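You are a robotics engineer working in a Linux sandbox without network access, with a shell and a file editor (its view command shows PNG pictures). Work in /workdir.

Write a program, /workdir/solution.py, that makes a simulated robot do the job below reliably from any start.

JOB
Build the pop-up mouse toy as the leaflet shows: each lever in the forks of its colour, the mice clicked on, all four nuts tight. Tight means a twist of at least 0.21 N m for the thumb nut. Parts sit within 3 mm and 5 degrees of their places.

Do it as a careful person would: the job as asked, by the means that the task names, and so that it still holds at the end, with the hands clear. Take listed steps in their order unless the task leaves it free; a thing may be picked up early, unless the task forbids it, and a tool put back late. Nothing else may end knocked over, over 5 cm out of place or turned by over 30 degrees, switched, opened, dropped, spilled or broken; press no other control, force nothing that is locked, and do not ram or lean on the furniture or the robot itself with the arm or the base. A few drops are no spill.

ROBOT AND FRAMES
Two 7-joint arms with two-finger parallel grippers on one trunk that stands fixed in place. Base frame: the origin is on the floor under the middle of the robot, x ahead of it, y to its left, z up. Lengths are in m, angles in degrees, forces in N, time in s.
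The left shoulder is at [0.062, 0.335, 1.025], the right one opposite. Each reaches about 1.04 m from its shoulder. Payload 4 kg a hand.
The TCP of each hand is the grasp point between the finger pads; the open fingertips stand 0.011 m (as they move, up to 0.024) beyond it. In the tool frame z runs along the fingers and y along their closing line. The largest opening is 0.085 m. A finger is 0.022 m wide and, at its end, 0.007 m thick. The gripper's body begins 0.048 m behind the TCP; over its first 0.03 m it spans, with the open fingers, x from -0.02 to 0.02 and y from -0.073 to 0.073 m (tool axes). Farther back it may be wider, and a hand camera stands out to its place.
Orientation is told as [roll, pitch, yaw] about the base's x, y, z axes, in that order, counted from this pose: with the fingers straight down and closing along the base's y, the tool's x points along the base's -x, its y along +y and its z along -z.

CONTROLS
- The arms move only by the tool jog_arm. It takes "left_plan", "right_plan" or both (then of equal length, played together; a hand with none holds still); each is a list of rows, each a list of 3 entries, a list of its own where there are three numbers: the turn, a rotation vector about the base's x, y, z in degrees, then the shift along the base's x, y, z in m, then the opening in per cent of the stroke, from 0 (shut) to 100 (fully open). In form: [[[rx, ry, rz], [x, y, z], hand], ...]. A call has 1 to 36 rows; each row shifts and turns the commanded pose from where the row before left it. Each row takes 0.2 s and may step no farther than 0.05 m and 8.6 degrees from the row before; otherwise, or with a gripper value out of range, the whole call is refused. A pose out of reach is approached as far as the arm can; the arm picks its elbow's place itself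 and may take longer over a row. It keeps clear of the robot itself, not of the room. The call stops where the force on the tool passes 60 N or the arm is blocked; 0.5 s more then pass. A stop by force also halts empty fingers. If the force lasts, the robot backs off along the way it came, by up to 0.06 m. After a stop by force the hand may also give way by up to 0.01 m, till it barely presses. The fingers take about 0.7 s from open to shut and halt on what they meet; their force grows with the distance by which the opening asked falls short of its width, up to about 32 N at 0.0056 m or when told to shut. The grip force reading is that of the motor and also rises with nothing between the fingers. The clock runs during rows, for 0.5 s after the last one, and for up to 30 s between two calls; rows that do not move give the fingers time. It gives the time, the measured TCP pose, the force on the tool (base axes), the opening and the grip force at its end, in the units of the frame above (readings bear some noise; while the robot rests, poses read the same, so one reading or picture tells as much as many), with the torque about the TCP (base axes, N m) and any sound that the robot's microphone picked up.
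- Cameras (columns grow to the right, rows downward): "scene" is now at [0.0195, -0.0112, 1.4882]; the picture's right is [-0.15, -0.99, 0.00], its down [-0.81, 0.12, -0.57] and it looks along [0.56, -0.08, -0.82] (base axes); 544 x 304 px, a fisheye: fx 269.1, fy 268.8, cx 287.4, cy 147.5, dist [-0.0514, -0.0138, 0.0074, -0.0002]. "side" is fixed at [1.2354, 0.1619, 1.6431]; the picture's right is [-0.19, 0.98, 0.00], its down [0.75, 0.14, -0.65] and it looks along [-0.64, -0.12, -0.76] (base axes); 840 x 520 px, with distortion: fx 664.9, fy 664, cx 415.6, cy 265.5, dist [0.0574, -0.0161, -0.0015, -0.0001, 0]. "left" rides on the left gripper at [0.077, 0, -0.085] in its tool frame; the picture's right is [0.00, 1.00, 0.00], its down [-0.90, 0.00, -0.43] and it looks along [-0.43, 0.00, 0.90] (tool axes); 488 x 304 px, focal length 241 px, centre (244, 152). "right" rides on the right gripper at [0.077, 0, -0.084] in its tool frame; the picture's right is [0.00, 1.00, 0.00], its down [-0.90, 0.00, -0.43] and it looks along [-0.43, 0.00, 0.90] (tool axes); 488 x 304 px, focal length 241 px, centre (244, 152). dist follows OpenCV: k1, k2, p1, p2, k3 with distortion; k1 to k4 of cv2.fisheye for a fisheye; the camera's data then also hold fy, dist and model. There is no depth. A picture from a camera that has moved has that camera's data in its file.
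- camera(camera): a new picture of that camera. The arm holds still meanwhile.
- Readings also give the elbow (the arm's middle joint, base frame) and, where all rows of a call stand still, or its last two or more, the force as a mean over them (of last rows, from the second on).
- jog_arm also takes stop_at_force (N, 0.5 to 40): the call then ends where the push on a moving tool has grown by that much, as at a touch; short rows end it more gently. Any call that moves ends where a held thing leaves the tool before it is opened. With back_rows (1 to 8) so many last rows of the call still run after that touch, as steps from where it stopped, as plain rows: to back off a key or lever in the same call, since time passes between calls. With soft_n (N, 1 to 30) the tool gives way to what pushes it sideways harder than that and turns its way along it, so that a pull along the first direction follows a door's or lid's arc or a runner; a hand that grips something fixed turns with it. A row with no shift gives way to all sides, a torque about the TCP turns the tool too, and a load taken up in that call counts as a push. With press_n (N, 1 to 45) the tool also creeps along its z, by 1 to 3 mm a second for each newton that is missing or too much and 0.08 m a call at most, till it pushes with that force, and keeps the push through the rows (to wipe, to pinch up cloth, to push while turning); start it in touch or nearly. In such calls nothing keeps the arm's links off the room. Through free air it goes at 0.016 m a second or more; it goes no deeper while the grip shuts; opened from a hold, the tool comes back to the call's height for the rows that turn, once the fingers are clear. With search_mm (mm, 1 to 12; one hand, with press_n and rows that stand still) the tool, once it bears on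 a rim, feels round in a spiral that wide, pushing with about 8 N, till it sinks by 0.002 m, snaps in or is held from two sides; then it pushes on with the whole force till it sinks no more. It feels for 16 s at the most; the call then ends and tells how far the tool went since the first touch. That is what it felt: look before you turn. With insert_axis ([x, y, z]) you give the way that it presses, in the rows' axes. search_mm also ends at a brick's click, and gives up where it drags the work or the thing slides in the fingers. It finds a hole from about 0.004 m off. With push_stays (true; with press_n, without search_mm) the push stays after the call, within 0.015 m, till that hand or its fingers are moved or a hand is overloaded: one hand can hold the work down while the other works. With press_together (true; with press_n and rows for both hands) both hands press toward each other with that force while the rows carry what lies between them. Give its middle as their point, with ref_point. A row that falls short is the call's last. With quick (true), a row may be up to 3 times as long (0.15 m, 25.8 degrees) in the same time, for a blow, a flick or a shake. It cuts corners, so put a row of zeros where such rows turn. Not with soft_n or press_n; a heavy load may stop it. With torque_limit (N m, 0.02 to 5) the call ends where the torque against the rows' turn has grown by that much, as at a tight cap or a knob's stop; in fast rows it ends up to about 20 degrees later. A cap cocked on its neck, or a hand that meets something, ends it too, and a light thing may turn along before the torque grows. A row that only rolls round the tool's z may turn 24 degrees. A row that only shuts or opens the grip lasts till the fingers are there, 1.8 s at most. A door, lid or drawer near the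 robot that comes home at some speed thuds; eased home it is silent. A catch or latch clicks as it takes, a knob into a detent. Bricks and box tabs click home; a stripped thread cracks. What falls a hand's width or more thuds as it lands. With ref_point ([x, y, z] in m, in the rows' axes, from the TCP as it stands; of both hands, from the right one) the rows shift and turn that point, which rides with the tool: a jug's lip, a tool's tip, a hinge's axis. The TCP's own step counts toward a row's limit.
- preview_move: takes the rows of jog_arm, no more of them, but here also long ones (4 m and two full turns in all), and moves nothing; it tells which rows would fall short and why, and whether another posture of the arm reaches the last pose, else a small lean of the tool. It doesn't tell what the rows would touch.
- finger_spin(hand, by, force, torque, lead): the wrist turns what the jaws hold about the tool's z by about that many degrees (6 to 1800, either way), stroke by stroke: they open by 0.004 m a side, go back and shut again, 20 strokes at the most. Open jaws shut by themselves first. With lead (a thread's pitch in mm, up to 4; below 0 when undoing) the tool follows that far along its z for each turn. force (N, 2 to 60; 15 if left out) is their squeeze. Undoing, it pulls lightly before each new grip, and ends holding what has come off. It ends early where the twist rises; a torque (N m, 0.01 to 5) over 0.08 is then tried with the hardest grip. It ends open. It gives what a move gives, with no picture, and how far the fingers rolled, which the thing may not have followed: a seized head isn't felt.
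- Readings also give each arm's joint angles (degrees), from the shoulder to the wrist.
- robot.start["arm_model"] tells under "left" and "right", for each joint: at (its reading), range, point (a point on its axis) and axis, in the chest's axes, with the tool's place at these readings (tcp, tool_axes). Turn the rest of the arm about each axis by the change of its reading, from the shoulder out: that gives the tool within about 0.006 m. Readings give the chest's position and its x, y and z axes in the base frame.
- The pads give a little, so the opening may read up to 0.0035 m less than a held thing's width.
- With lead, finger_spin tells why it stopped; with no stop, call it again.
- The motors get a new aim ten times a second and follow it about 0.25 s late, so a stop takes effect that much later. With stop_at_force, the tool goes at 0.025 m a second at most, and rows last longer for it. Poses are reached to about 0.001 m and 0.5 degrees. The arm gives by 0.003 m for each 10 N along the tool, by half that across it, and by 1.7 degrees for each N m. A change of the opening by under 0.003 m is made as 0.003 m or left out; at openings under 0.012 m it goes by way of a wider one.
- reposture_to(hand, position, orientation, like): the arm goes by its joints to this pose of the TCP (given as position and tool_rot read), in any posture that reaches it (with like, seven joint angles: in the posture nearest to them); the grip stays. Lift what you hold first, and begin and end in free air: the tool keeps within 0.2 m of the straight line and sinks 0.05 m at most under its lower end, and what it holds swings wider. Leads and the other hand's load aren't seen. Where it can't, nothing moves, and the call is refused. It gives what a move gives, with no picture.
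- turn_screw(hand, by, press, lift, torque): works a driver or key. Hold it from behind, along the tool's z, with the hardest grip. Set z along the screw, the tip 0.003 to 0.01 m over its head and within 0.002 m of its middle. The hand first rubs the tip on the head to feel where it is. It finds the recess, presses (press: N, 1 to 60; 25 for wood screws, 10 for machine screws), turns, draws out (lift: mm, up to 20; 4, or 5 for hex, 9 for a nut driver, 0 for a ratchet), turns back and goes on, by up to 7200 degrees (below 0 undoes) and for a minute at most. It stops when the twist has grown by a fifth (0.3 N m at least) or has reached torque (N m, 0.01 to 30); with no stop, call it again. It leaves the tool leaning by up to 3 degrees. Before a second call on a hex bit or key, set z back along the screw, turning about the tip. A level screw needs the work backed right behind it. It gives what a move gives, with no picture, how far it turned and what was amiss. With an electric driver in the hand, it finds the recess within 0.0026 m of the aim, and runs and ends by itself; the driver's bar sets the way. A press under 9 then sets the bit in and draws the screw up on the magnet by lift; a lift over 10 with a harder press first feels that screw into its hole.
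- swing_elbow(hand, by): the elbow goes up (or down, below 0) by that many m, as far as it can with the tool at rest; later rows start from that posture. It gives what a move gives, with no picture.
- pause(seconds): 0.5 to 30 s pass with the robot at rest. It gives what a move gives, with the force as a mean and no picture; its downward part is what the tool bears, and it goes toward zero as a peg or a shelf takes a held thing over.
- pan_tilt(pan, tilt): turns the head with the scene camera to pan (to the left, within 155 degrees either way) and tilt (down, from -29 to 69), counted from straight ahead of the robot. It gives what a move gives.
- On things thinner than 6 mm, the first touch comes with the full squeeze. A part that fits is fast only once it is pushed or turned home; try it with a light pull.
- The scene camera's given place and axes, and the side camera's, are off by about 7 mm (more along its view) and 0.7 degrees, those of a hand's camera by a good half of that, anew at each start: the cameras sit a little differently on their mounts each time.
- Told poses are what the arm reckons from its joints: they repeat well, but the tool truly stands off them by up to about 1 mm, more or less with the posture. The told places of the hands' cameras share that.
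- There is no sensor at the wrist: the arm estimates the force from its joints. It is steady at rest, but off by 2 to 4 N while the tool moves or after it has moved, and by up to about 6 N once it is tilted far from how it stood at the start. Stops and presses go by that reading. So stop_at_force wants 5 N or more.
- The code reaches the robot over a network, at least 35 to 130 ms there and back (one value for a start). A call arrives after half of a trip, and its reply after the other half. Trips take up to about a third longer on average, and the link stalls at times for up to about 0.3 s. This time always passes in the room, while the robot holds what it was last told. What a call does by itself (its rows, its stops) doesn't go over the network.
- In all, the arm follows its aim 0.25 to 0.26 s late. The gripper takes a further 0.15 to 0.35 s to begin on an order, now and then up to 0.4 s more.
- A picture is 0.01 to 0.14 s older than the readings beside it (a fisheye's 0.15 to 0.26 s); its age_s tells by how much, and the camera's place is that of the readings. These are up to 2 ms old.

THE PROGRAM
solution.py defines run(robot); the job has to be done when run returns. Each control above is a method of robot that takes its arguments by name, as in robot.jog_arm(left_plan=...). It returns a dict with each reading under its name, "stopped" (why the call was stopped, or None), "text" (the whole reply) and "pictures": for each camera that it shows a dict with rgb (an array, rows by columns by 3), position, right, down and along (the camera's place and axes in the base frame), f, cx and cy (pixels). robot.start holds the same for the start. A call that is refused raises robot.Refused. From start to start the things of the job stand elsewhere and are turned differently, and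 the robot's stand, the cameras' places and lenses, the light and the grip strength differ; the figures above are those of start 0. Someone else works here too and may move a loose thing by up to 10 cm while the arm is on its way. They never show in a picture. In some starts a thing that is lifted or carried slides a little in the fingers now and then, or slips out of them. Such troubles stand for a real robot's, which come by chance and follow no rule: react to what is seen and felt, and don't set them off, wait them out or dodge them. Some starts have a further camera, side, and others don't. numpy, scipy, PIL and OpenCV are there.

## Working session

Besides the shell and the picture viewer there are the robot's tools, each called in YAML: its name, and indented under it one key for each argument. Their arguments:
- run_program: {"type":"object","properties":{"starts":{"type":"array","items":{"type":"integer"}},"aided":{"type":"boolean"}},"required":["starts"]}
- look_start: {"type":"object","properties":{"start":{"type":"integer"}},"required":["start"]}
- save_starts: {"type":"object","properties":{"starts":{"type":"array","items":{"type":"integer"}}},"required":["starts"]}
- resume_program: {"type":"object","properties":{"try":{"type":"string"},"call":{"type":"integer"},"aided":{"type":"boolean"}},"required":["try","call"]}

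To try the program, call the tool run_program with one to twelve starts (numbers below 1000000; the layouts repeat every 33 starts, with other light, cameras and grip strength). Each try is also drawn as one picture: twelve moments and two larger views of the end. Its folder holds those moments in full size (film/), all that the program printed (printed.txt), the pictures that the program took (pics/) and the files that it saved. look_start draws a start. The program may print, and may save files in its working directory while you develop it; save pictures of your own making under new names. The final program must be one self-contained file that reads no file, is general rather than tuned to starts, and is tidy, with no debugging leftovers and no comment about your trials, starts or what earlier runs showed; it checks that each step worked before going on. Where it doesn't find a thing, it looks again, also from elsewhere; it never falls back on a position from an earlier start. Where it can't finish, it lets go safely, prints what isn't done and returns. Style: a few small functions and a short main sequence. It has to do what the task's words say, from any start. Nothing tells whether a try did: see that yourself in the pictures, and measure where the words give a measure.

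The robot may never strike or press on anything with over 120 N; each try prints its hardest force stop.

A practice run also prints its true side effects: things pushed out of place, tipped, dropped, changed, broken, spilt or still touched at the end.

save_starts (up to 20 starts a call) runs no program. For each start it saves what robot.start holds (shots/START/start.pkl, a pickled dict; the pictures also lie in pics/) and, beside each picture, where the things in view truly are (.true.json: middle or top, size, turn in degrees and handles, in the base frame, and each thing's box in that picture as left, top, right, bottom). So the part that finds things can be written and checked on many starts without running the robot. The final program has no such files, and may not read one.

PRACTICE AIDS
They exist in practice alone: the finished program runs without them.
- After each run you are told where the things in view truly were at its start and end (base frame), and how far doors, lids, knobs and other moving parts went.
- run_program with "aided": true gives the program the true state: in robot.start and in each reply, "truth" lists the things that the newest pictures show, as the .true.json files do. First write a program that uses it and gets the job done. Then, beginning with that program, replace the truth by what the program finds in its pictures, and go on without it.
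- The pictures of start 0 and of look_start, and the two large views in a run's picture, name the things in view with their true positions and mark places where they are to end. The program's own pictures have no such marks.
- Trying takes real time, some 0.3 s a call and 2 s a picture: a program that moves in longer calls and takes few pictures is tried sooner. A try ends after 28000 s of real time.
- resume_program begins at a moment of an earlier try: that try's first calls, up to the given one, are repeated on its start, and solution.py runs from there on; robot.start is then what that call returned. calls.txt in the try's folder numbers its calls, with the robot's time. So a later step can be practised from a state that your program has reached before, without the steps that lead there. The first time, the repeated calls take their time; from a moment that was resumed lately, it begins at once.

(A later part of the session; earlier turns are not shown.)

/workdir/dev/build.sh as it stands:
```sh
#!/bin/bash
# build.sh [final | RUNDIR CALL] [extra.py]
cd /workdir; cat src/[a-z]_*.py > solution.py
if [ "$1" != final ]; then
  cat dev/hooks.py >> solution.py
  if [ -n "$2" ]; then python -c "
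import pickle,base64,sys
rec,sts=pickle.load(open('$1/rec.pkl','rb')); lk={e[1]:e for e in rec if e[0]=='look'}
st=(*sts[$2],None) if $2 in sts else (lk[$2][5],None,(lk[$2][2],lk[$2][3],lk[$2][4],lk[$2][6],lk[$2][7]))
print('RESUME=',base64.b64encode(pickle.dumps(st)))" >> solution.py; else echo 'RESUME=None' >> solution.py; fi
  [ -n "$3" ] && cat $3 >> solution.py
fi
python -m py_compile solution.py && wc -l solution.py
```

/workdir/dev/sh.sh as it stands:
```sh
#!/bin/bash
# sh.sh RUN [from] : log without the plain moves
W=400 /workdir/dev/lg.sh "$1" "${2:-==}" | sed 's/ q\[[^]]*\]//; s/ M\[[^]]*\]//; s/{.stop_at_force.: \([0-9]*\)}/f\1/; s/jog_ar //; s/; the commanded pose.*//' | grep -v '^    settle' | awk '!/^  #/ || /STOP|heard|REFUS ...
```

```bash
cd /workdir && cat src/f_bench*
```

```text
# ---------------------------------------------------------------- the bench: what is where, and how to get at it
class Bench:
    def __init__(self, robot):
        self.arms = [Arm(robot, "left"), Arm(robot, "right")]
        self.base, self.trays, self.leaflet = None, [], []
        self.loose, self.seated = [], {}
        self.clutter = None
        self.slide = np.zeros(3)  # how far the base has yet to be drawn
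        self.shunned = []  # tool poses at which something went wrong
        self.mirages = []  # places at which a close look found nothing
        self.viewpoints = cycle([mm(0, 0, 0), mm(-60, 50, 0), mm(-30, -50, 0), mm(-80, 0, 20)])

    @property
    def things(self):
        return [*self.leaflet, *self.trays, *filter(None, [self.base]), *self.seated.values(), *self.loose]

    def screens(self, thing, view):
        return screens([t for t in self.things if t is not thing], thing.shape, thing.pose, [view])

    def use(self, arm):
        for other in self.arms:
            if other is not arm:
                other.park()

    def set_base(self, T):
        for thing in [*self.seated.values(), *(t for t in self.loose if t.fast)]:
            thing.pose = T @ inv(self.base.pose) @ thing.pose
        self.base = Thing(BASE, T)

    def survey(self):
        """Looks over the whole table and finds all that is not yet built in."""
        views, shift = [], next(self.viewpoints)
        for arm in self.arms:
            self.use(arm)
            views += arm.sweep(shift)
        top, before = Map(views, (0.34, -0.7), (1.02, 0.7), self.mirages), self.things
        self.loose = [t for t in self.loose if t.fast]

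        def find(kind, count, known):
            return top.find(kind, count, known, [t.pose for t in before if t.kind is kind and t not in known])

        self.leaflet = find(LEAFLET, 1, []) or self.leaflet
        for leaflet in self.leaflet:
            leaflet.shape = LEAFLET_ROOM
        trays = find(RACK, 1, []) or self.trays[:1]
        self.trays = trays + (find(TRAY, 1, trays) or self.trays[1:])
        bases = find(BASE, 1, [*self.leaflet, *self.seated.values()])
        if not bases or [tray.kind for tray in self.trays] != [RACK, TRAY]:
            self.trays = []
            raise Mishap("the base or a tray is not to be seen")
        self.set_base(bases[0].pose)
        for kind in (BOARD, *LEVERS, NUT, SPACER, MOUSE):
            count = sum(seat.kind is kind for seat in SEATS) - sum(t.kind is kind for t in self.things)
            self.loose += find(kind, count, self.things) if count else []
        self.clutter = cKDTree(top.clutter(self.things))

    def floor(self, points):
        """The height of the table or of a tray's floor under the points."""
        on_tray = [(np.abs(moved(inv(tray.pose), points)[..., :2]) < (0.145, 0.135)).all(-1) for tray in self.trays]
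        return TABLE + 5 * MM * np.any(on_tray, 0)

    def obstacles(self, *without):
        return cKDTree(np.vstack([t.cloud for t in self.things if t not in without]))

    def clearance(self, T, opening, obstacles):
        """How far the hand at this pose stays from the table and the obstacles."""
        solid = hand_solid(round(opening))
        corners = moved(T, solid.corners)
        points = moved(inv(T), obstacles.data[obstacles.query_ball_point(moved(T, (0, 0, -0.07)), 0.15)])
        close = points[(np.abs(points[:, 1]) < 0.085) & (points[:, 2] < 0.035)]
        return min((corners[:, 2] - self.floor(corners)).min() + 2 * MM, solid.distance(close).min(initial=0.02))

    def risk(self, T, opening, obstacles):
        """The cost of the hand's nearness to things at this pose."""
        room = self.clearance(T, opening, obstacles)
        if room < 1.5 * MM:
            return np.inf
        shunned = sum(norm((T - S)[:3, 3]) < 0.015 and norm(turn_between(T, S)) < 25 for S in self.shunned)
        near_clutter = self.clutter.query(moved(T, hand_solid(opening).corners))[0].min() < 0.008
        return max(6 - room / MM, 0) ** 2 / 8 + 2 * shunned + 2 * near_clutter

    def site(self):
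        """Points over the ground that the toy needs, on its way and at its end."""
        ground = moved(self.base.pose, box(np.linspace(-105, 69, 19), np.linspace(-120, 120, 25), [0]))
        return cKDTree(np.vstack([ground + k * self.slide for k in (0, 0.5, 1)])[:, :2])

    def outside(self, points):
        """How far the points lie outside the ground that the trays span."""
        sides = ConvexHull(np.vstack([moved(t.pose, t.shape.corners)[:, :2] for t in self.trays])).equations
        return (points[..., :2] @ sides[:, :2].T + sides[:, 2]).max(-1)

    def stops(self, part, attitudes):
        """Free poses in which a part can be set down for a while."""
        spots = box(range(340, 1020, 4), range(-700, 700, 4), [0])
        points = self.obstacles(part).data
        busy = cKDTree(points[points[:, 2] > TABLE + 8 * MM, :2])
        room = np.min([busy.query(spots[:, :2], distance_upper_bound=0.05)[0].clip(0, 0.05), self.site().query(spots[:, :2])[0] - 0.02,
                       0.02 - self.outside(spots)], 0)
        free, poses = spots[room > 0.015], []
        for T in (part.kind.resting(turn @ A, np.zeros(3)) for A in attitudes for turn in circle(30)):
            cells = (free[:, None, :2] + moved(T, part.shape.cloud[::len(part.shape.cloud) // 40])[:, :2] - spots[0, :2]) / (4 * MM)
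            least = sample(room.reshape(170, 350).astype(np.float32), cells[..., ::-1]).min(1)
            merit = np.where(least > 0.012, least.clip(0, 0.035) - 0.05 * free[:, 0], -np.inf)
            for _ in range(12):
                if np.isfinite(merit.max(initial=-np.inf)):
                    spot = free[merit.argmax()]
                    merit[norm(free - spot, axis=1) < 0.05] = -np.inf
                    poses.append(shifted(T, spot + UP * self.floor(spot)))
        return poses

    def plan(self, part, goals=None, lean=60, direct=False):
        """The first move of the cheapest chain that takes a part to one of the goals, or else upright to any free spot."""
        kind, obstacles = part.kind, self.obstacles(part)
        starts, upright, lying = stances(part), [], []
        if tumbled(part):
            rolls = [a for a in (roll_of(part) - 45, roll_of(part) + 45) if abs(wrap(a)) < abs(roll_of(part)) - 20]
            upright = [shifted(T, UP * 7 * MM) for T in self.stops(part, [pose(x=a) for a in rolls])]
        elif not direct and kind is not BOARD:
            upright = self.stops(part, [pose()])
            lying = self.stops(part, [aim for aim, _ in starts]) if part.tilt > 45 and kind not in LEVERS else []
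        stops, ends = (upright + lying, goals) if goals else (lying, upright)
        nodes = np.array([aim for aim, _ in starts] + stops + ends)
        first, last = len(starts), len(starts) + len(stops)
        tools, rough = nodes[:, None] @ kind.tools, np.array([hold.rough for hold in kind.holds])
        cost = np.array([arm.effort(tools) for arm in self.arms]) + rough
        cost[:, angle(tools[..., :3, 2], -UP) > np.where(np.arange(len(nodes)) < last, 56, lean)[:, None]] = np.inf
        cost[:, last:, rough > 0] += np.inf if goals else 0
        cost[:, :first] += [norm((tools[:first] - arm.aim)[..., :3, :], axis=(-1, -2)) / 3 for arm in self.arms]
        cost[:, :first] += np.array([norm(turn_between(aim, part.pose)) / 20 * (kind in LEVERS) for aim, _ in starts])[:, None]
        checked = set()
        while True:
            chain = cheapest_chain(cost, first, last)
            if not chain and direct:
                raise Mishap(f"no way to grip the {kind.name}")
            if not chain:
                return self.shove(part, obstacles)
            fresh = {(node, hold) for _, start, end, hold in chain for node in (start, end)} - checked
            if not fresh:
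                arm, start, end, hold = chain[0]
                return Move(self.arms[arm], kind.holds[hold].width, tools[start, hold], starts[start][1], nodes[end], tools[end, hold], end >= last)
            for node, hold in fresh:
                cost[:, node, hold] += self.risk(tools[node, hold], kind.holds[hold].width + 6, obstacles)
            checked |= fresh

    def in_the_open(self, part, obstacles):
        """Whether some hand has room to grip a part."""
        tools = stances(part)[0][0] @ part.kind.tools
        easy = (np.min([arm.effort(tools) for arm in self.arms], 0) < 8) & (angle(tools[:, :3, 2], -UP) < 50)
        return any(self.risk(tools[k], part.kind.holds[k].width + 6, obstacles) < 1 for k in np.flatnonzero(easy))

    def shove(self, part, obstacles):
        """A push with the shut fingers that takes a hemmed-in part into the open."""
        def room(shift):
            return walls.query((cloud + shift)[:, :2])[0].min()

        def trouble(push):
            cramped = sum(max(0.005 - room(k * push), 0) for k in (0.25, 0.5, 0.75)) + max(0.016 - room(push), 0)
            return norm(push) / 6 + cramped + max(self.outside(part.middle + push), 0) / 6

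        cloud = part.cloud
        bottom, top = cloud[:, 2].min(), cloud[:, 2].max()
        walls = cKDTree(obstacles.data[obstacles.data[:, 2] > bottom + 4 * MM, :2])
        pushes = [moved(turn, mm(length, 0, 0)) for turn in circle(15) for length in (12, 18, 26, 36, 50, 65, 85)]
        for push in sorted(pushes, key=trouble):
            way, target = unit(push), shifted(part.pose, push)
            if min(room(k * push) for k in np.linspace(0.3, 1, 8)) < min(room(0), 2 * MM) or not self.in_the_open(Thing(part.kind, target), obstacles):
                continue
            behind = part.middle - way * (((part.middle - cloud) @ way).max() + 0.011)
            for z, lean, side, arm in product(np.arange(bottom + 3 * MM, top - 5 * MM, 2 * MM), (0, 15, -15, 30, -30), (90, -90), self.arms):
                path = [hand(np.r_[behind[:2], z] + k * (push + 0.004 * way), heading(way) + side, lean) @ pose(mm(0, 0, -fingertip(0)))
                        for k in np.linspace(0, 1, 5)]
                if arm.effort(np.array(path), 0.05).max() < 5 and all(self.risk(T, 0, obstacles) < 2 for T in path):
                    return Move(arm, 0, path[0], part.pose, target, path[-1], False)
        raise Mishap(f"no way to move the {part.kind.name}")


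Move = namedtuple("Move", "arm width pick held target put final")


def cheapest_chain(cost, first, last, toll=5.0):
    """Moves (arm, from, to, hold) from a node before first to one from last on; cost is by arm, node and hold."""
    togo = np.where(np.arange(cost.shape[1]) < last, np.inf, 0)
    for _ in range(4):
        put = cost + togo[:, None]
        pick = cost + put.min(1)[:, None]
        togo[first:last] = pick[:, first:last].min((0, 2)) + toll
    chain, node = [], pick[:, :first].min((0, 2)).argmin()
    while node < last and np.isfinite(pick[:, node].min()):
        arm, hold = np.unravel_index(pick[:, node].argmin(), pick[:, node].shape)
        chain.append((arm, node, put[arm, :, hold].argmin(), hold))
        node = chain[-1][2]
    return chain


def roll_of(part):
    return np.degrees(np.arctan2(part.pose[2, 1], part.pose[2, 2]))


def tumbled(part):
    """Whether it is a lever on its side or back, which has to be tipped over its edge."""
    return part.kind in LEVERS and abs(roll_of(part)) > 70


def stances(part):
    """Pairs of poses: one to aim a grip at, and the one that the part has once the fingers have shut."""
    T, kind = part.pose, part.kind
    if kind in LEVERS:
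        roll = (roll_of(part) + 45) % 90 - 45 if tumbled(part) else roll_of(part)
        return [(P, P) for P in (T @ pose(x=-np.clip(roll, -most, most)) for most in ((0, 10, 20, 30) if abs(roll) > 3 else (3,)))]
    if kind is MOUSE and part.tilt > 30:
        waist = pose(moved(T, mm(0, 0, 10)), z=heading(T[:3, 2]))
        return [tuple(waist @ pose(y=tilt) @ pose(mm(0, 0, -10)) for tilt in (min(part.tilt, 80), part.tilt))]
    if kind in (SPACER, NUT) and part.tilt > 45:
        ends = [pose(T[:3, 3], z=heading(end), y=angle(end, UP)) for end in (T[:3, 2], -T[:3, 2])]
        return [(P @ pose(mm(0, 0, 9), y=-5) @ pose(mm(0, 0, -9)), P) for P in ends]
    return [(T, T)]
```

```bash
cd /workdir && cat src/g_job*
```

```text
# ---------------------------------------------------------------- looking closely
def levelled(T):
    return pose(T[:3, 3], z=heading(T[:3, 0]))


def see_base(bench, view):
    """Finds the base anew in a close view."""
    guess = levelled(bench.base.pose)
    guess[2, 3] = TABLE
    guesses = [turned(guess, UP * turn, view.tool[:3, 3]) for turn in (0, -2.5, 2.5)]
    seen = settle(BASE, guesses, [view], bench.screens(bench.base, view), play=2)
    if seen.score < SURE:
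        raise Mishap("the base has moved")
    bench.set_base(seen.pose)


def see_part(bench, part, view):
    """Finds a loose part anew in a close view, flat on its floor if the view allows that."""
    kind, others = part.kind, bench.screens(part, view)
    floor, bottom = bench.floor(part.middle), part.cloud[:, 2].min()
    ground = np.r_[part.middle[:2], floor if bottom < floor + 7 * MM else bottom]
    seen = settle(kind, [part.pose] + [kind.resting(T, ground) for T in kind.rests if kind is MOUSE], [view], others, lift=1)
    flat = kind.resting(levelled(seen.pose) if seen.tilt < 9 else seen.pose, np.r_[seen.middle[:2], floor])
    if abs((flat - seen.pose)[2, 3]) < 4 * MM:
        sight = seen.middle - view.eye
        flat = shifted(flat, sight * [1, 1, 0] * (flat - seen.pose)[2, 3] / sight[2])
        flat = fit(kind.shape, flat, [view], (3, 3, 0.1, 0.3, 0.3, 5), others, (2, 1.5, 1.2))
        score = likeness(kind.shape, flat, [view], others)[0]
        if score > seen.score - 0.03:
            seen = Thing(kind, flat, score)
    if seen.score < SURE:
        bench.mirages.append(part.middle)
        raise Mishap(f"the {kind.name} is not where it was")
    part.pose = seen.pose


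def see_held(arm, view):
    """Measures how the part sits in the fingers."""
    part, tool = arm.held, arm.tool
    about, axes = moved(tool, mm(0, 0, 18)), tool[:3, :3]
    spins = (0, -10, 10, -20, 20, -30, 30) if part.kind is MOUSE else (0,)
    starts = [shifted(turned(part.pose @ pose(z=spin), axes[:, 1] * pitch, about), -UP * sag * MM)
              for sag, pitch, spin in product((0, 3, 6), (0, -6, 6), spins)]
    fits = [fit(part.shape, T, [view], (1, 0.5, 1, 0.7, 1.5, 4 if part.kind is MOUSE else 0.7), about=about, axes=axes) for T in starts]
    scores = [likeness(part.shape, T, [view])[0] - 0.02 * (k > 0) for k, T in enumerate(fits)]
    if max(scores) < 0.8 * SURE:
        raise Mishap(f"the {part.kind.name} sits askew in the fingers")
    part.pose = fits[np.argmax(scores)]
    arm.hold = inv(part.pose) @ tool


def see_mounted(bench, part, seat, view):
    """Measures how a part lies in the play of its seat."""
    local = inv(bench.base.pose) @ part.pose
    guess = bench.base.pose @ pose(np.r_[local[:2, 3], seat.pose[2, 3]], z=heading(local[:3, 0]))
    part.pose = fit(part.shape, guess, [view], (1, 1, 0.02, 0.02, 0.02, 2), bench.screens(part, view), (2, 1.5, 1.2), axes=guess[:3, :3])


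# ---------------------------------------------------------------- taking and setting down
def perch(bench, arm, T):
    """A pose over T from which the open hand can look without touching anything."""
    obstacles = bench.obstacles()
    for height in np.arange(0.05, 0.15, 0.01):
        P = arm.raised(T, height)
        if bench.clearance(P, 85, obstacles) > 0.012 - 1e-6 or height > 0.135:
            return P


def elbow_room(bench, part, T, width):
    """The opening with which the fingers pass a part and keep off its neighbours."""
    obstacles = bench.obstacles(part)
    room = min(bench.clearance(T, width + 6, obstacles), 3 * MM) - 0.3 * MM
    openings = range(width + 6, width + (7 if part is bench.base else 15), 2)
    return max(opening for opening in openings if bench.clearance(T, opening, obstacles) > room)


def approach(bench, part, *wishes):
    """Looks at a part from over the place of the grip, until the planned move holds good."""
    move = bench.plan(part, *wishes)
    for _ in range(4):
        arm, aimed = move.arm, move.pick
        bench.use(arm)
        arm.opening = 85
        bench.shunned.append(aimed)
        arm.travel(perch(bench, arm, aimed))
        see_part(bench, part, arm.look())
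        bench.shunned.pop()
        move = bench.plan(part, *wishes)
        if move.arm is arm and norm((move.pick - aimed)[:3, 3]) < 0.025 and norm(turn_between(aimed, move.pick)) < 35:
            return move
    raise Mishap(f"no steady view of the {part.kind.name}")


def descend(bench, arm, part, T, opening):
    """Brings the fingers down beside a part."""
    bench.shunned.append(T)
    arm.opening = opening
    arm.move(arm.raised(T, max((arm.aim - T)[2, 3], 0.03)), rest=3)
    arm.move(shifted(T, UP * 0.025), step=0.02)
    if arm.move(T, step=0.004, stop_at_force=7):
        if arm.over(T) > 3 * MM:
            raise Mishap(f"the fingers met something beside the {part.kind.name}")
        arm.rise(1.5 * MM)


def grip(bench, arm, part, T, width):
    arm.width = width
    descend(bench, arm, part, T, elbow_room(bench, part, T, width))
    arm.set_opening(0)
    if not -5 < arm.gap - width < 3.5:
        raise Mishap(f"the fingers missed the {part.kind.name}")
    bench.shunned.pop()


def nudge(bench, arm, part, move):
    descend(bench, arm, part, move.pick, 0)
    arm.move(move.put, step=0.003, stop_at_force=7)
    arm.move(shifted(arm.aim, 3 * MM * unit((move.pick - move.put)[:3, 3])))
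    arm.rise(0.035)
    part.pose = move.target


def carry(arm, T):
    arm.travel(T)
    if arm.gap < arm.width - 6:
        raise Mishap(f"the {arm.held.kind.name} slipped out")


def let_go(bench, arm):
    part, arm.held = arm.held, None
    arm.set_opening(elbow_room(bench, part, arm.tool, arm.width))
    back = arm.aim @ pose(mm(0, 0, -12))
    arm.follow([[back], [arm.raised(back, 0.023)]], step=0.012, rest=1)


def set_down(bench, arm, target, T):
    """Sets the held part on a free spot, with the tool near T."""
    part = arm.held
    T = shifted(T, UP * (bench.floor(target[:3, 3]) + 0.3 * MM - arm.lowest(T, arm.width + 4)))
    carry(arm, arm.raised(T, 0.03))
    if arm.move(T, step=0.003, stop_at_force=6):
        arm.rise(1 * MM)
    let_go(bench, arm)
    part.pose = target


def fetch(bench, part, *wishes):
    """Takes a part with a hold that suits a goal; first frees it, or changes the hold on the table, if need be."""
    for _ in range(7):
        move = approach(bench, part, *wishes)
        arm = move.arm
        if not move.width:
            nudge(bench, arm, part, move)
            continue
        grip(bench, arm, part, move.pick, move.width)
        arm.held, arm.hold, arm.origin, arm.clicked = part, inv(move.held) @ move.pick, move.pick, False
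        if move.final:
            return move
        set_down(bench, arm, move.target, move.put)
    raise Mishap(f"the {part.kind.name} does not come right")


def put_aside(bench, part):
    move = fetch(bench, part)
    set_down(bench, move.arm, move.target, move.put)
    if part.tilt > 20:
        raise Mishap(f"the {part.kind.name} has been tipped over and is to be found anew")


# ---------------------------------------------------------------- the steps of the leaflet
TORQUE = 0.3  # N m, for the nuts
FEELERS = [moved(turn, mm(r, 0, 0)) for r, step in ((0, 360), (1.5, 60), (2.9, 30)) for turn in circle(step)]


def nearest(poses, T):
    return min(poses, key=lambda P: norm(P - T))


def seat_poses(bench, seat):
    place = bench.seated[seat.on].pose @ inv(seat.on.pose) if seat.on in bench.seated else bench.base.pose
    return [place @ seat.pose @ turn for turn in seat.turns]


def misfit(bench, part, seat):
    """How far a part is from its seat: across and up (m), and turned (degrees)."""
    off = inv(nearest(seat_poses(bench, seat), part.pose)) @ part.pose
    lean = angle(off[:3, 2], UP)
    return norm(off[:2, 3]), off[2, 3], min(lean, 180 - lean) if seat.kind in (SPACER, NUT) else norm(turn_between(np.eye(4), off))


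def threaded(bench, part, seat):
    """Whether a part is on this seat already, if not yet home."""
    across, up, _ = misfit(bench, part, seat)
    return part.kind is seat.kind and part.tilt < 25 and across < (0.015 if part.fast else 0.006) and -0.007 < up < seat.entry


def make_room(bench):
    """Clears the toy's ground, and draws the base near enough for the hands to stand upright over its studs."""
    def reached(shift):
        def easy(seat, arms):
            tools = np.array([shifted(T, shift + UP * seat.entry) for T in seat_poses(bench, seat)])[:, None] @ seat.kind.tools
            tools = tools[angle(tools[..., :3, 2], -UP) < 3]
            return min(arm.effort(tools, 0.035).min() for arm in arms) < 1.8
        return bench.seated or all(easy(seat, bench.arms) for seat in STEPS[4]) and easy(STEPS[3][0], bench.arms[1:])

    shifts = [mm(-x, 0, 0) for x in (0, *range(10, 190, 5))]
    bench.slide = next((shift for shift in shifts if reached(shift + mm(8, 0, 0) * shift.any())), shifts[-1])
    for part in sorted(bench.loose, key=lambda part: -part.middle[2]):
        near = bench.site().query(part.cloud[:, :2])[0].min() < (0.004 if part.kind in LEVERS else 0.018)
        behind = moved(inv(bench.base.pose), part.middle)[0] > 0.07 and bench.slide[0] < -0.02
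        if near and not behind and part.kind is not BOARD and not any(threaded(bench, part, seat) for seat in SEATS):
            put_aside(bench, part)
    if bench.slide.any():
        draw_base(bench)


def draw_base(bench):
    move = bench.plan(bench.base, [shifted(bench.base.pose, bench.slide)], direct=True)
    arm, hold = move.arm, inv(bench.base.pose) @ move.pick
    bench.use(arm)
    arm.opening = 85
    arm.travel(arm.aloft(move.pick))
    see_base(bench, arm.look())
    grip(bench, arm, bench.base, bench.base.pose @ hold, move.width)
    arm.move(shifted(arm.aim, bench.slide), step=0.008, rest=1, loaded=True)
    arm.move(arm.tool, rest=1, loaded=True)
    bench.set_base(levelled(arm.tool @ inv(hold)))
    arm.set_opening(move.width + 6)
    arm.move(arm.aloft(arm.aim), step=0.02)
    arm.set_opening(85)
    see_base(bench, arm.look())
    bench.slide = np.zeros(3)


def line_up(bench, arm, seat, target):
    """Brings the held part over its seat by sight; gives the tool's pose for the seated part."""
    carry(arm, arm.aloft(shifted(target @ arm.hold, UP * (seat.entry + 0.012))))
    for _ in range(3):
        view = arm.look()
        see_held(arm, view)
        see_base(bench, view)
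        if seat.on:
            see_mounted(bench, bench.seated[seat.on], seat.on, view)
        T = nearest(seat_poses(bench, seat), target) @ arm.hold
        hover = shifted(T, UP * (seat.entry + 0.012))
        if norm((hover - arm.tool)[:3, 3]) < 0.012:
            break
        if arm.move(hover, step=0.02, rest=1):
            raise Mishap(f"the {seat.name} was lost over its seat")
    return T


def lower(arm, seat, T):
    """Lowers the held part into its seat; where it catches at the mouth, feels round for the way in."""
    for offset in FEELERS:
        arm.move(shifted(T, offset + UP * (seat.entry + 0.004)), step=0.01, rest=1)
        arm.move(shifted(T, offset + UP * max(seat.entry - 0.02, -2 * MM)), step=0.0015, stop_at_force=6)
        if arm.gap < arm.width - 6:
            raise Mishap(f"the {seat.name} slipped out")
        if arm.over(T) < seat.bite:
            return shifted(T, offset)
    raise Mishap(f"the {seat.name} does not go in")


def slide_home(bench, arm, seat, T):
    """Slides a part down its seat; where it sticks, a little aside and harder."""
    for force, offset in zip(range(7, 28, 3), FEELERS):
        if arm.over(T) > 2 * MM:
            arm.move(shifted(T, offset / 2 + UP * (arm.over(T) + MM)))
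            arm.move(shifted(T, offset / 2 - UP * MM), step=0.003, stop_at_force=force)
    arm.move(arm.tool, loaded=True)
    let_go(bench, arm)


def click_home(bench, arm, seat, T):
    """Pushes a mouse on until it clicks; what the grip cannot push, the shut fingertips do."""
    part = arm.held
    arm.move(shifted(T, UP * arm.over(T)), step=0.002, rest=1)
    if not part.fast:
        arm.press(T, 35, 3 * MM)
    nose = moved(T @ inv(arm.hold), mm(0, 0, 27.5))
    let_go(bench, arm)
    if not part.fast and not arm.clicked:
        T = shifted(T, nose - moved(T, mm(0, 0, fingertip(0))))
        arm.set_opening(0)
        arm.move(shifted(T, UP * 0.012), step=0.01, rest=1)
        arm.press(T, 47, 4 * MM)
        part.fast = abs(arm.over(T)) < 2.5 * MM
        arm.rise(3 * MM)
        arm.set_opening(30)
        arm.rise(0.01)
    part.fast |= arm.clicked


def screw_home(bench, arm, seat, T):
    """Spins a nut down until it is tight. The strokes may drag the base a little."""
    def spin(by, **limit):
        stopped = arm.call("finger_spin", hand=arm.side, by=by, lead=1.25 * np.sign(by), **limit)
        arm.aim = arm.tool
        return stopped or ""

    part, start = arm.held, arm.tool
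    if part.fast:
        spin(-540)
    for _ in range(5):
        stopped = spin(1800, torque=TORQUE)
        if stopped or arm.over(T) < -3 * MM:
            break
    part.fast, arm.held = "torque" in stopped, None
    bench.set_base(shifted(bench.base.pose, (arm.tool - start)[:3, 3] * [1, 1, 0]))
    arm.set_opening(arm.width + 12)
    arm.rise(0.035)


def inspect(bench, arm, part, seat):
    """Looks at a part that was just fitted; tells whether it sits as it should."""
    arm.opening = 85
    arm.move(perch(bench, arm, shifted(arm.aim, -UP * 0.035)), rest=3)
    view = arm.look()
    see_base(bench, view)
    part.pose = nearest(seat_poses(bench, seat), part.pose)
    guesses = [shifted(part.pose, UP * k * seat.entry) for k in ((0,) if part.fast else (0, 0.5, 1))]
    seen = settle(part.kind, guesses, [view], bench.screens(part, view), play=1.5, lift=0.3 if part.fast and part.kind is MOUSE else 1.5)
    if seen.score < SURE:
        part.fast = False
        raise Mishap(f"the {seat.name} is not to be seen in its place")
    part.pose = seen.pose
    across, up, turn = misfit(bench, part, seat)
    if part.kind is NUT:
        good = part.fast and up < 3.5 * MM
    else:
        good = max(across, up) < 3 * MM and turn < 3.5 and (part.fast or part.kind is not MOUSE)
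    if good:
        see_mounted(bench, part, seat, view)
    return good


def build(bench, seat, finish):
    """Brings a part of the right kind to a seat and fits it there."""
    parts = [part for part in bench.loose if part.kind is seat.kind]
    if not parts:
        raise Mishap(f"no {seat.kind.name} is to be seen")
    part = min(parts, key=lambda part: norm(part.middle - moved(bench.base.pose, seat.pose[:3, 3])))
    if tumbled(part) or part.kind is MOUSE and part.tilt > 30:
        put_aside(bench, part)
    for _ in range(3):
        goals = seat_poses(bench, seat)
        mending = part.kind in (MOUSE, SPACER, NUT) and threaded(bench, part, seat)
        move = fetch(bench, part, [nearest(goals, part.pose)] if mending else goals, seat.lean, mending)
        arm, T = move.arm, move.put
        if not mending:
            T = lower(arm, seat, line_up(bench, arm, seat, move.target))
        arm.origin = None
        finish(bench, arm, seat, T)
        if inspect(bench, arm, part, seat):
            bench.loose.remove(part)
            bench.seated[seat] = part
            return
    raise Mishap(f"the {seat.name} does not sit right")


def assemble(bench):
    make_room(bench)
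    for step, finish in zip(STEPS, (slide_home, click_home, slide_home, slide_home, screw_home)):
        for seat in step:
            if seat not in bench.seated:
                build(bench, seat, finish)


def clear_hands(bench):
    """Puts back what a hand still carries, and takes both hands home."""
    for arm in sorted(bench.arms, key=lambda arm: -norm(arm.aim - arm.home)):
        origin, arm.origin = arm.origin, None
        if arm.held and origin is not None and arm.gap > arm.width - 6:
            with suppress(Mishap):
                set_down(bench, arm, origin @ inv(arm.hold), origin)
        arm.held = None
        arm.set_opening(max(arm.opening, arm.gap + 6))
        arm.straighten()


def run(robot):
    bench, setbacks = Bench(robot), Counter()
    while len(bench.seated) < len(SEATS) and setbacks[len(bench.seated)] < 8:
        try:
            clear_hands(bench)
            bench.survey()
            assemble(bench)
        except (Mishap, robot.Refused) as trouble:
            setbacks[len(bench.seated)] += 1
            print(f"Looking over the table again: {trouble}.")
    clear_hands(bench)
    undone = [seat.name for seat in SEATS if seat not in bench.seated]
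    print("Not fitted: " + ", ".join(undone) if undone else "The toy is built.")
```

```bash
cd /workdir && dev/build.sh
```

```text
1616 solution.py
```

run_program:
  starts: [132,134,137]
  aided: true

```text
start 132: the program ran to its end; ended at 2838 s after 1033 calls; force stops 0; side effects: none; picture: runs/017_start132/film.png
truly, at the start (base frame, m): toy base middle [0.7, 0.004, 0.795], turned -87.0 degrees; red paddle lever middle [0.704, 0.283, 0.78], turned -90.0 degrees; green paddle lever middle [0.743, 0.46, 0.776], turned -33.0 degrees; blue paddle lever middle [0.704, 0.219, 0.78], turned -90.0 degrees; white paddle lever middle [0.704, 0.347, 0.78], turned -90.0 degrees; wooden spacer middle [0.611, -0.499, 0.778], turned -15.0 degrees; wooden spacer middle [0.64, -0.263, 0.783], turned -90.0 degrees; wooden spacer middle [0.64, -0.327, 0.783], turned -90.0 degrees; wooden spacer middle [0.505, -0.015, 0.778], turned -124.0 degrees; cheese board middle [0.735, -0.295, 0.775], turned -90.0 degrees; mouse head middle [0.597, 0.251, 0.766], turned -108.0 degrees; mouse head middle [0.57, 0.347, 0.768], turned -90.0 degrees; mouse head middle [0.482, 0.368, 0.76], turned -138.0 degrees; mouse head middle [0.622, 0.526, 0.76], turned 87.0 degrees; thumb nut middle [0.563, -0.302, 0.762], turned -141.0 degrees; thumb nut middle [0.561, -0.074, 0.757], turned 21.0 degrees
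truly, at the end (base frame, m): toy base middle [0.654, 0.0, 0.795], turned -87.0 degrees; red paddle lever middle [0.617, 0.066, 0.795], turned -88.0 degrees; green paddle lever middle [0.619, 0.02, 0.795], turned -87.0 degrees; blue paddle lever middle [0.621, -0.024, 0.795], turned -88.0 degrees; white paddle lever middle [0.624, -0.07, 0.795], turned -88.0 degrees; wooden spacer middle [0.641, -0.105, 0.792], turned 12.0 degrees; wooden spacer middle [0.709, -0.102, 0.792], turned -42.0 degrees; wooden spacer middle [0.631, 0.102, 0.792], turned -79.0 degrees; wooden spacer middle [0.699, 0.105, 0.792], turned -169.0 degrees; cheese board middle [0.671, 0.0, 0.824], turned -87.0 degrees; mouse head middle [0.673, 0.068, 0.814], turned -87.0 degrees; mouse head middle [0.675, 0.024, 0.814], turned -87.0 degrees; mouse head middle [0.677, -0.023, 0.815], turned -86.0 degrees; mouse head middle [0.68, -0.068, 0.814], turned -88.0 degrees; thumb nut middle [0.631, 0.103, 0.835], turned -174.0 degrees; thumb nut middle [0.709, -0.102, 0.835], turned 81.0 degrees
Looking over the table again: the mouse is not where it was.
Looking over the table again: the left arm fell short.
Looking over the table again: the left arm fell short.
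Looking over the table again: the left arm fell short.
Looking over the table again: stopped in row 9 (left hand): the held thing left the tool; the commanded pose is now the measured one.
Looking over the table again: the base has moved.
Looking over the table again: no way to grip the nut.
Looking over the table again: no way to grip the nut.
Looking over the table again: no way to grip the nut.
Looking over the table again: no way to grip the nut.
Looking over the table again: the base or a tray is not to be seen.
Looking over the table again: the base or a tray is not to be seen.
Looking over the table again: no way to grip the nut.
Not fitted: front right nut

start 134: the program ran to its end; ended at 3189 s after 1315 calls; force stops 0; side effects: none; picture: runs/017_start134/film.png
truly, at the start (base frame, m): toy base middle [0.57, 0.102, 0.795], turned -93.0 degrees; red paddle lever middle [0.604, 0.383, 0.78], turned -90.0 degrees; green paddle lever middle [0.531, 0.522, 0.777], turned 76.0 degrees; blue paddle lever middle [0.604, 0.319, 0.78], turned -90.0 degrees; white paddle lever middle [0.604, 0.447, 0.78], turned -90.0 degrees; wooden spacer middle [0.474, -0.288, 0.783], turned 46.0 degrees; wooden spacer middle [0.54, -0.163, 0.783], turned -90.0 degrees; wooden spacer middle [0.54, -0.227, 0.783], turned -90.0 degrees; wooden spacer middle [0.551, -0.123, 0.783], turned 66.0 degrees; cheese board middle [0.635, -0.195, 0.775], turned -90.0 degrees; mouse head middle [0.63, 0.615, 0.76], turned 92.0 degrees; mouse head middle [0.47, 0.447, 0.768], turned -90.0 degrees; mouse head middle [0.418, 0.17, 0.76], turned -142.0 degrees; mouse head middle [0.386, 0.487, 0.761], turned 21.0 degrees; thumb nut middle [0.741, -0.069,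 0.757], turned -65.0 degrees; thumb nut middle [0.429, -0.208, 0.763], turned 52.0 degrees
truly, at the end (base frame, m): toy base middle [0.568, 0.097, 0.795], turned -95.0 degrees; red paddle lever middle [0.54, 0.17, 0.795], turned -95.0 degrees; green paddle lever middle [0.536, 0.123, 0.795], turned -94.0 degrees; blue paddle lever middle [0.533, 0.077, 0.795], turned -94.0 degrees; white paddle lever middle [0.529, 0.032, 0.795], turned -95.0 degrees; wooden spacer middle [0.542, -0.004, 0.792], turned 47.0 degrees; wooden spacer middle [0.609, -0.01, 0.792], turned 3.0 degrees; wooden spacer middle [0.559, 0.203, 0.792], turned -133.0 degrees; wooden spacer middle [0.627, 0.197, 0.792], turned -42.0 degrees; cheese board middle [0.584, 0.096, 0.824], turned -95.0 degrees; mouse head middle [0.585, 0.027, 0.815], turned -94.0 degrees; mouse head middle [0.596, 0.165, 0.815], turned -93.0 degrees; mouse head middle [0.588, 0.073, 0.815], turned -94.0 degrees; mouse head middle [0.592, 0.119, 0.814], turned -99.0 degrees; thumb nut middle [0.626, 0.197, 0.835], turned -121.0 degrees; thumb nut middle [0.609, -0.01, 0.835], turned -105.0 degrees
Looking over the table again: no steady view of the mouse.
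Looking over the table again: the left arm fell short.
Looking over the table again: the left arm fell short.
Looking over the table again: the left arm fell short.
Looking over the table again: the left arm fell short.
Looking over the table again: stopped in row 2 (left hand): the held thing left the tool; the commanded pose is now the measured one.
Looking over the table again: stopped in row 16 (left hand): the held thing left the tool; the commanded pose is now the measured one.
Looking over the table again: no steady view of the mouse.
Looking over the table again: the nut is not where it was.
Looking over the table again: the base or a tray is not to be seen.
Looking over the table again: the front left nut is not to be seen in its place.
Looking over the table again: the base or a tray is not to be seen.
Looking over the table again: no way to move the nut.
Looking over the table again: the fingers missed the nut.
Looking over the table again: no way to move the nut.
Looking over the table again: the base or a tray is not to be seen.
Looking over the table again: no way to move the nut.
Looking over the table again: no way to move the nut.
Not fitted: front left nut, front right nut

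start 137: the program ran to its end; ended at 2582 s after 846 calls; force stops 0; side effects: none; picture: runs/017_start137/film.png
truly, at the start (base frame, m): toy base middle [0.631, -0.044, 0.795], turned -90.0 degrees; red paddle lever middle [0.654, 0.233, 0.78], turned -90.0 degrees; green paddle lever middle [0.577, 0.42, 0.775], turned -9.0 degrees; blue paddle lever middle [0.654, 0.169, 0.78], turned -90.0 degrees; white paddle lever middle [0.654, 0.297, 0.78], turned -90.0 degrees; wooden spacer middle [0.766, -0.16, 0.778], turned 124.0 degrees; wooden spacer middle [0.59, -0.313, 0.783], turned -90.0 degrees; wooden spacer middle [0.59, -0.377, 0.783], turned -90.0 degrees; wooden spacer middle [0.586, -0.532, 0.778], turned 136.0 degrees; cheese board middle [0.685, -0.345, 0.775], turned -90.0 degrees; mouse head middle [0.766, 0.454, 0.76], turned -158.0 degrees; mouse head middle [0.52, 0.297, 0.768], turned -90.0 degrees; mouse head middle [0.436, 0.317, 0.76], turned -144.0 degrees; mouse head middle [0.773, 0.084, 0.761], turned 68.0 degrees; thumb nut middle [0.548, -0.311, 0.762], turned 61.0 degrees; thumb nut middle [0.764, -0.086, 0.757], turned 170.0 degrees
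truly, at the end (base frame, m): toy base middle [0.631, -0.041, 0.795], turned -92.0 degrees; red paddle lever middle [0.6, 0.029, 0.795], turned -92.0 degrees; green paddle lever middle [0.598, -0.017, 0.795], turned -91.0 degrees; blue paddle lever middle [0.596, -0.062, 0.795], turned -91.0 degrees; white paddle lever middle [0.595, -0.109, 0.795], turned -92.0 degrees; wooden spacer middle [0.685, 0.062, 0.792], turned -175.0 degrees; wooden spacer middle [0.677, -0.147, 0.792], turned -55.0 degrees; wooden spacer middle [0.618, 0.064, 0.792], turned -40.0 degrees; wooden spacer middle [0.609, -0.143, 0.792], turned 141.0 degrees; cheese board middle [0.647, -0.042, 0.824], turned -92.0 degrees; mouse head middle [0.651, -0.111, 0.814], turned -92.0 degrees; mouse head middle [0.654, -0.018, 0.815], turned -92.0 degrees; mouse head middle [0.652, -0.063, 0.815], turned -94.0 degrees; mouse head middle [0.656, 0.027, 0.816], turned -89.0 degrees; thumb nut middle [0.677, -0.147, 0.835], turned -82.0 degrees; thumb nut middle [0.685, 0.061, 0.835], turned 114.0 degrees
Looking over the table again: the front left nut is not to be seen in its place.
Looking over the table again: the base or a tray is not to be seen.
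Looking over the table again: the base or a tray is not to be seen.
Looking over the table again: the base or a tray is not to be seen.
Looking over the table again: the base or a tray is not to be seen.
Looking over the table again: the base or a tray is not to be seen.
Looking over the table again: no way to move the nut.
The toy is built.
```

```bash
cd /workdir && cat dev/lg.sh; W=170 dev/sh.sh runs/017_start137 | head -330
```

```text
#!/bin/bash
# lg.sh RUN [from-pattern] : short log
f=$(ls -d /workdir/runs/$1* | head -1)/log.txt
sed -n "/${2:-==}/,\$p" $f | grep -v '^  File\|^    [a-z~^ ]*[(~^:]' | sed 's/left joints allow.*\]//; s/right joints allow.*\]//' | cut -c1-${W:-230}ls: cannot access '/workdir/runs/runs/017_start137*': No such file or directory
sed: can't read /log.txt: No such file or directory
```

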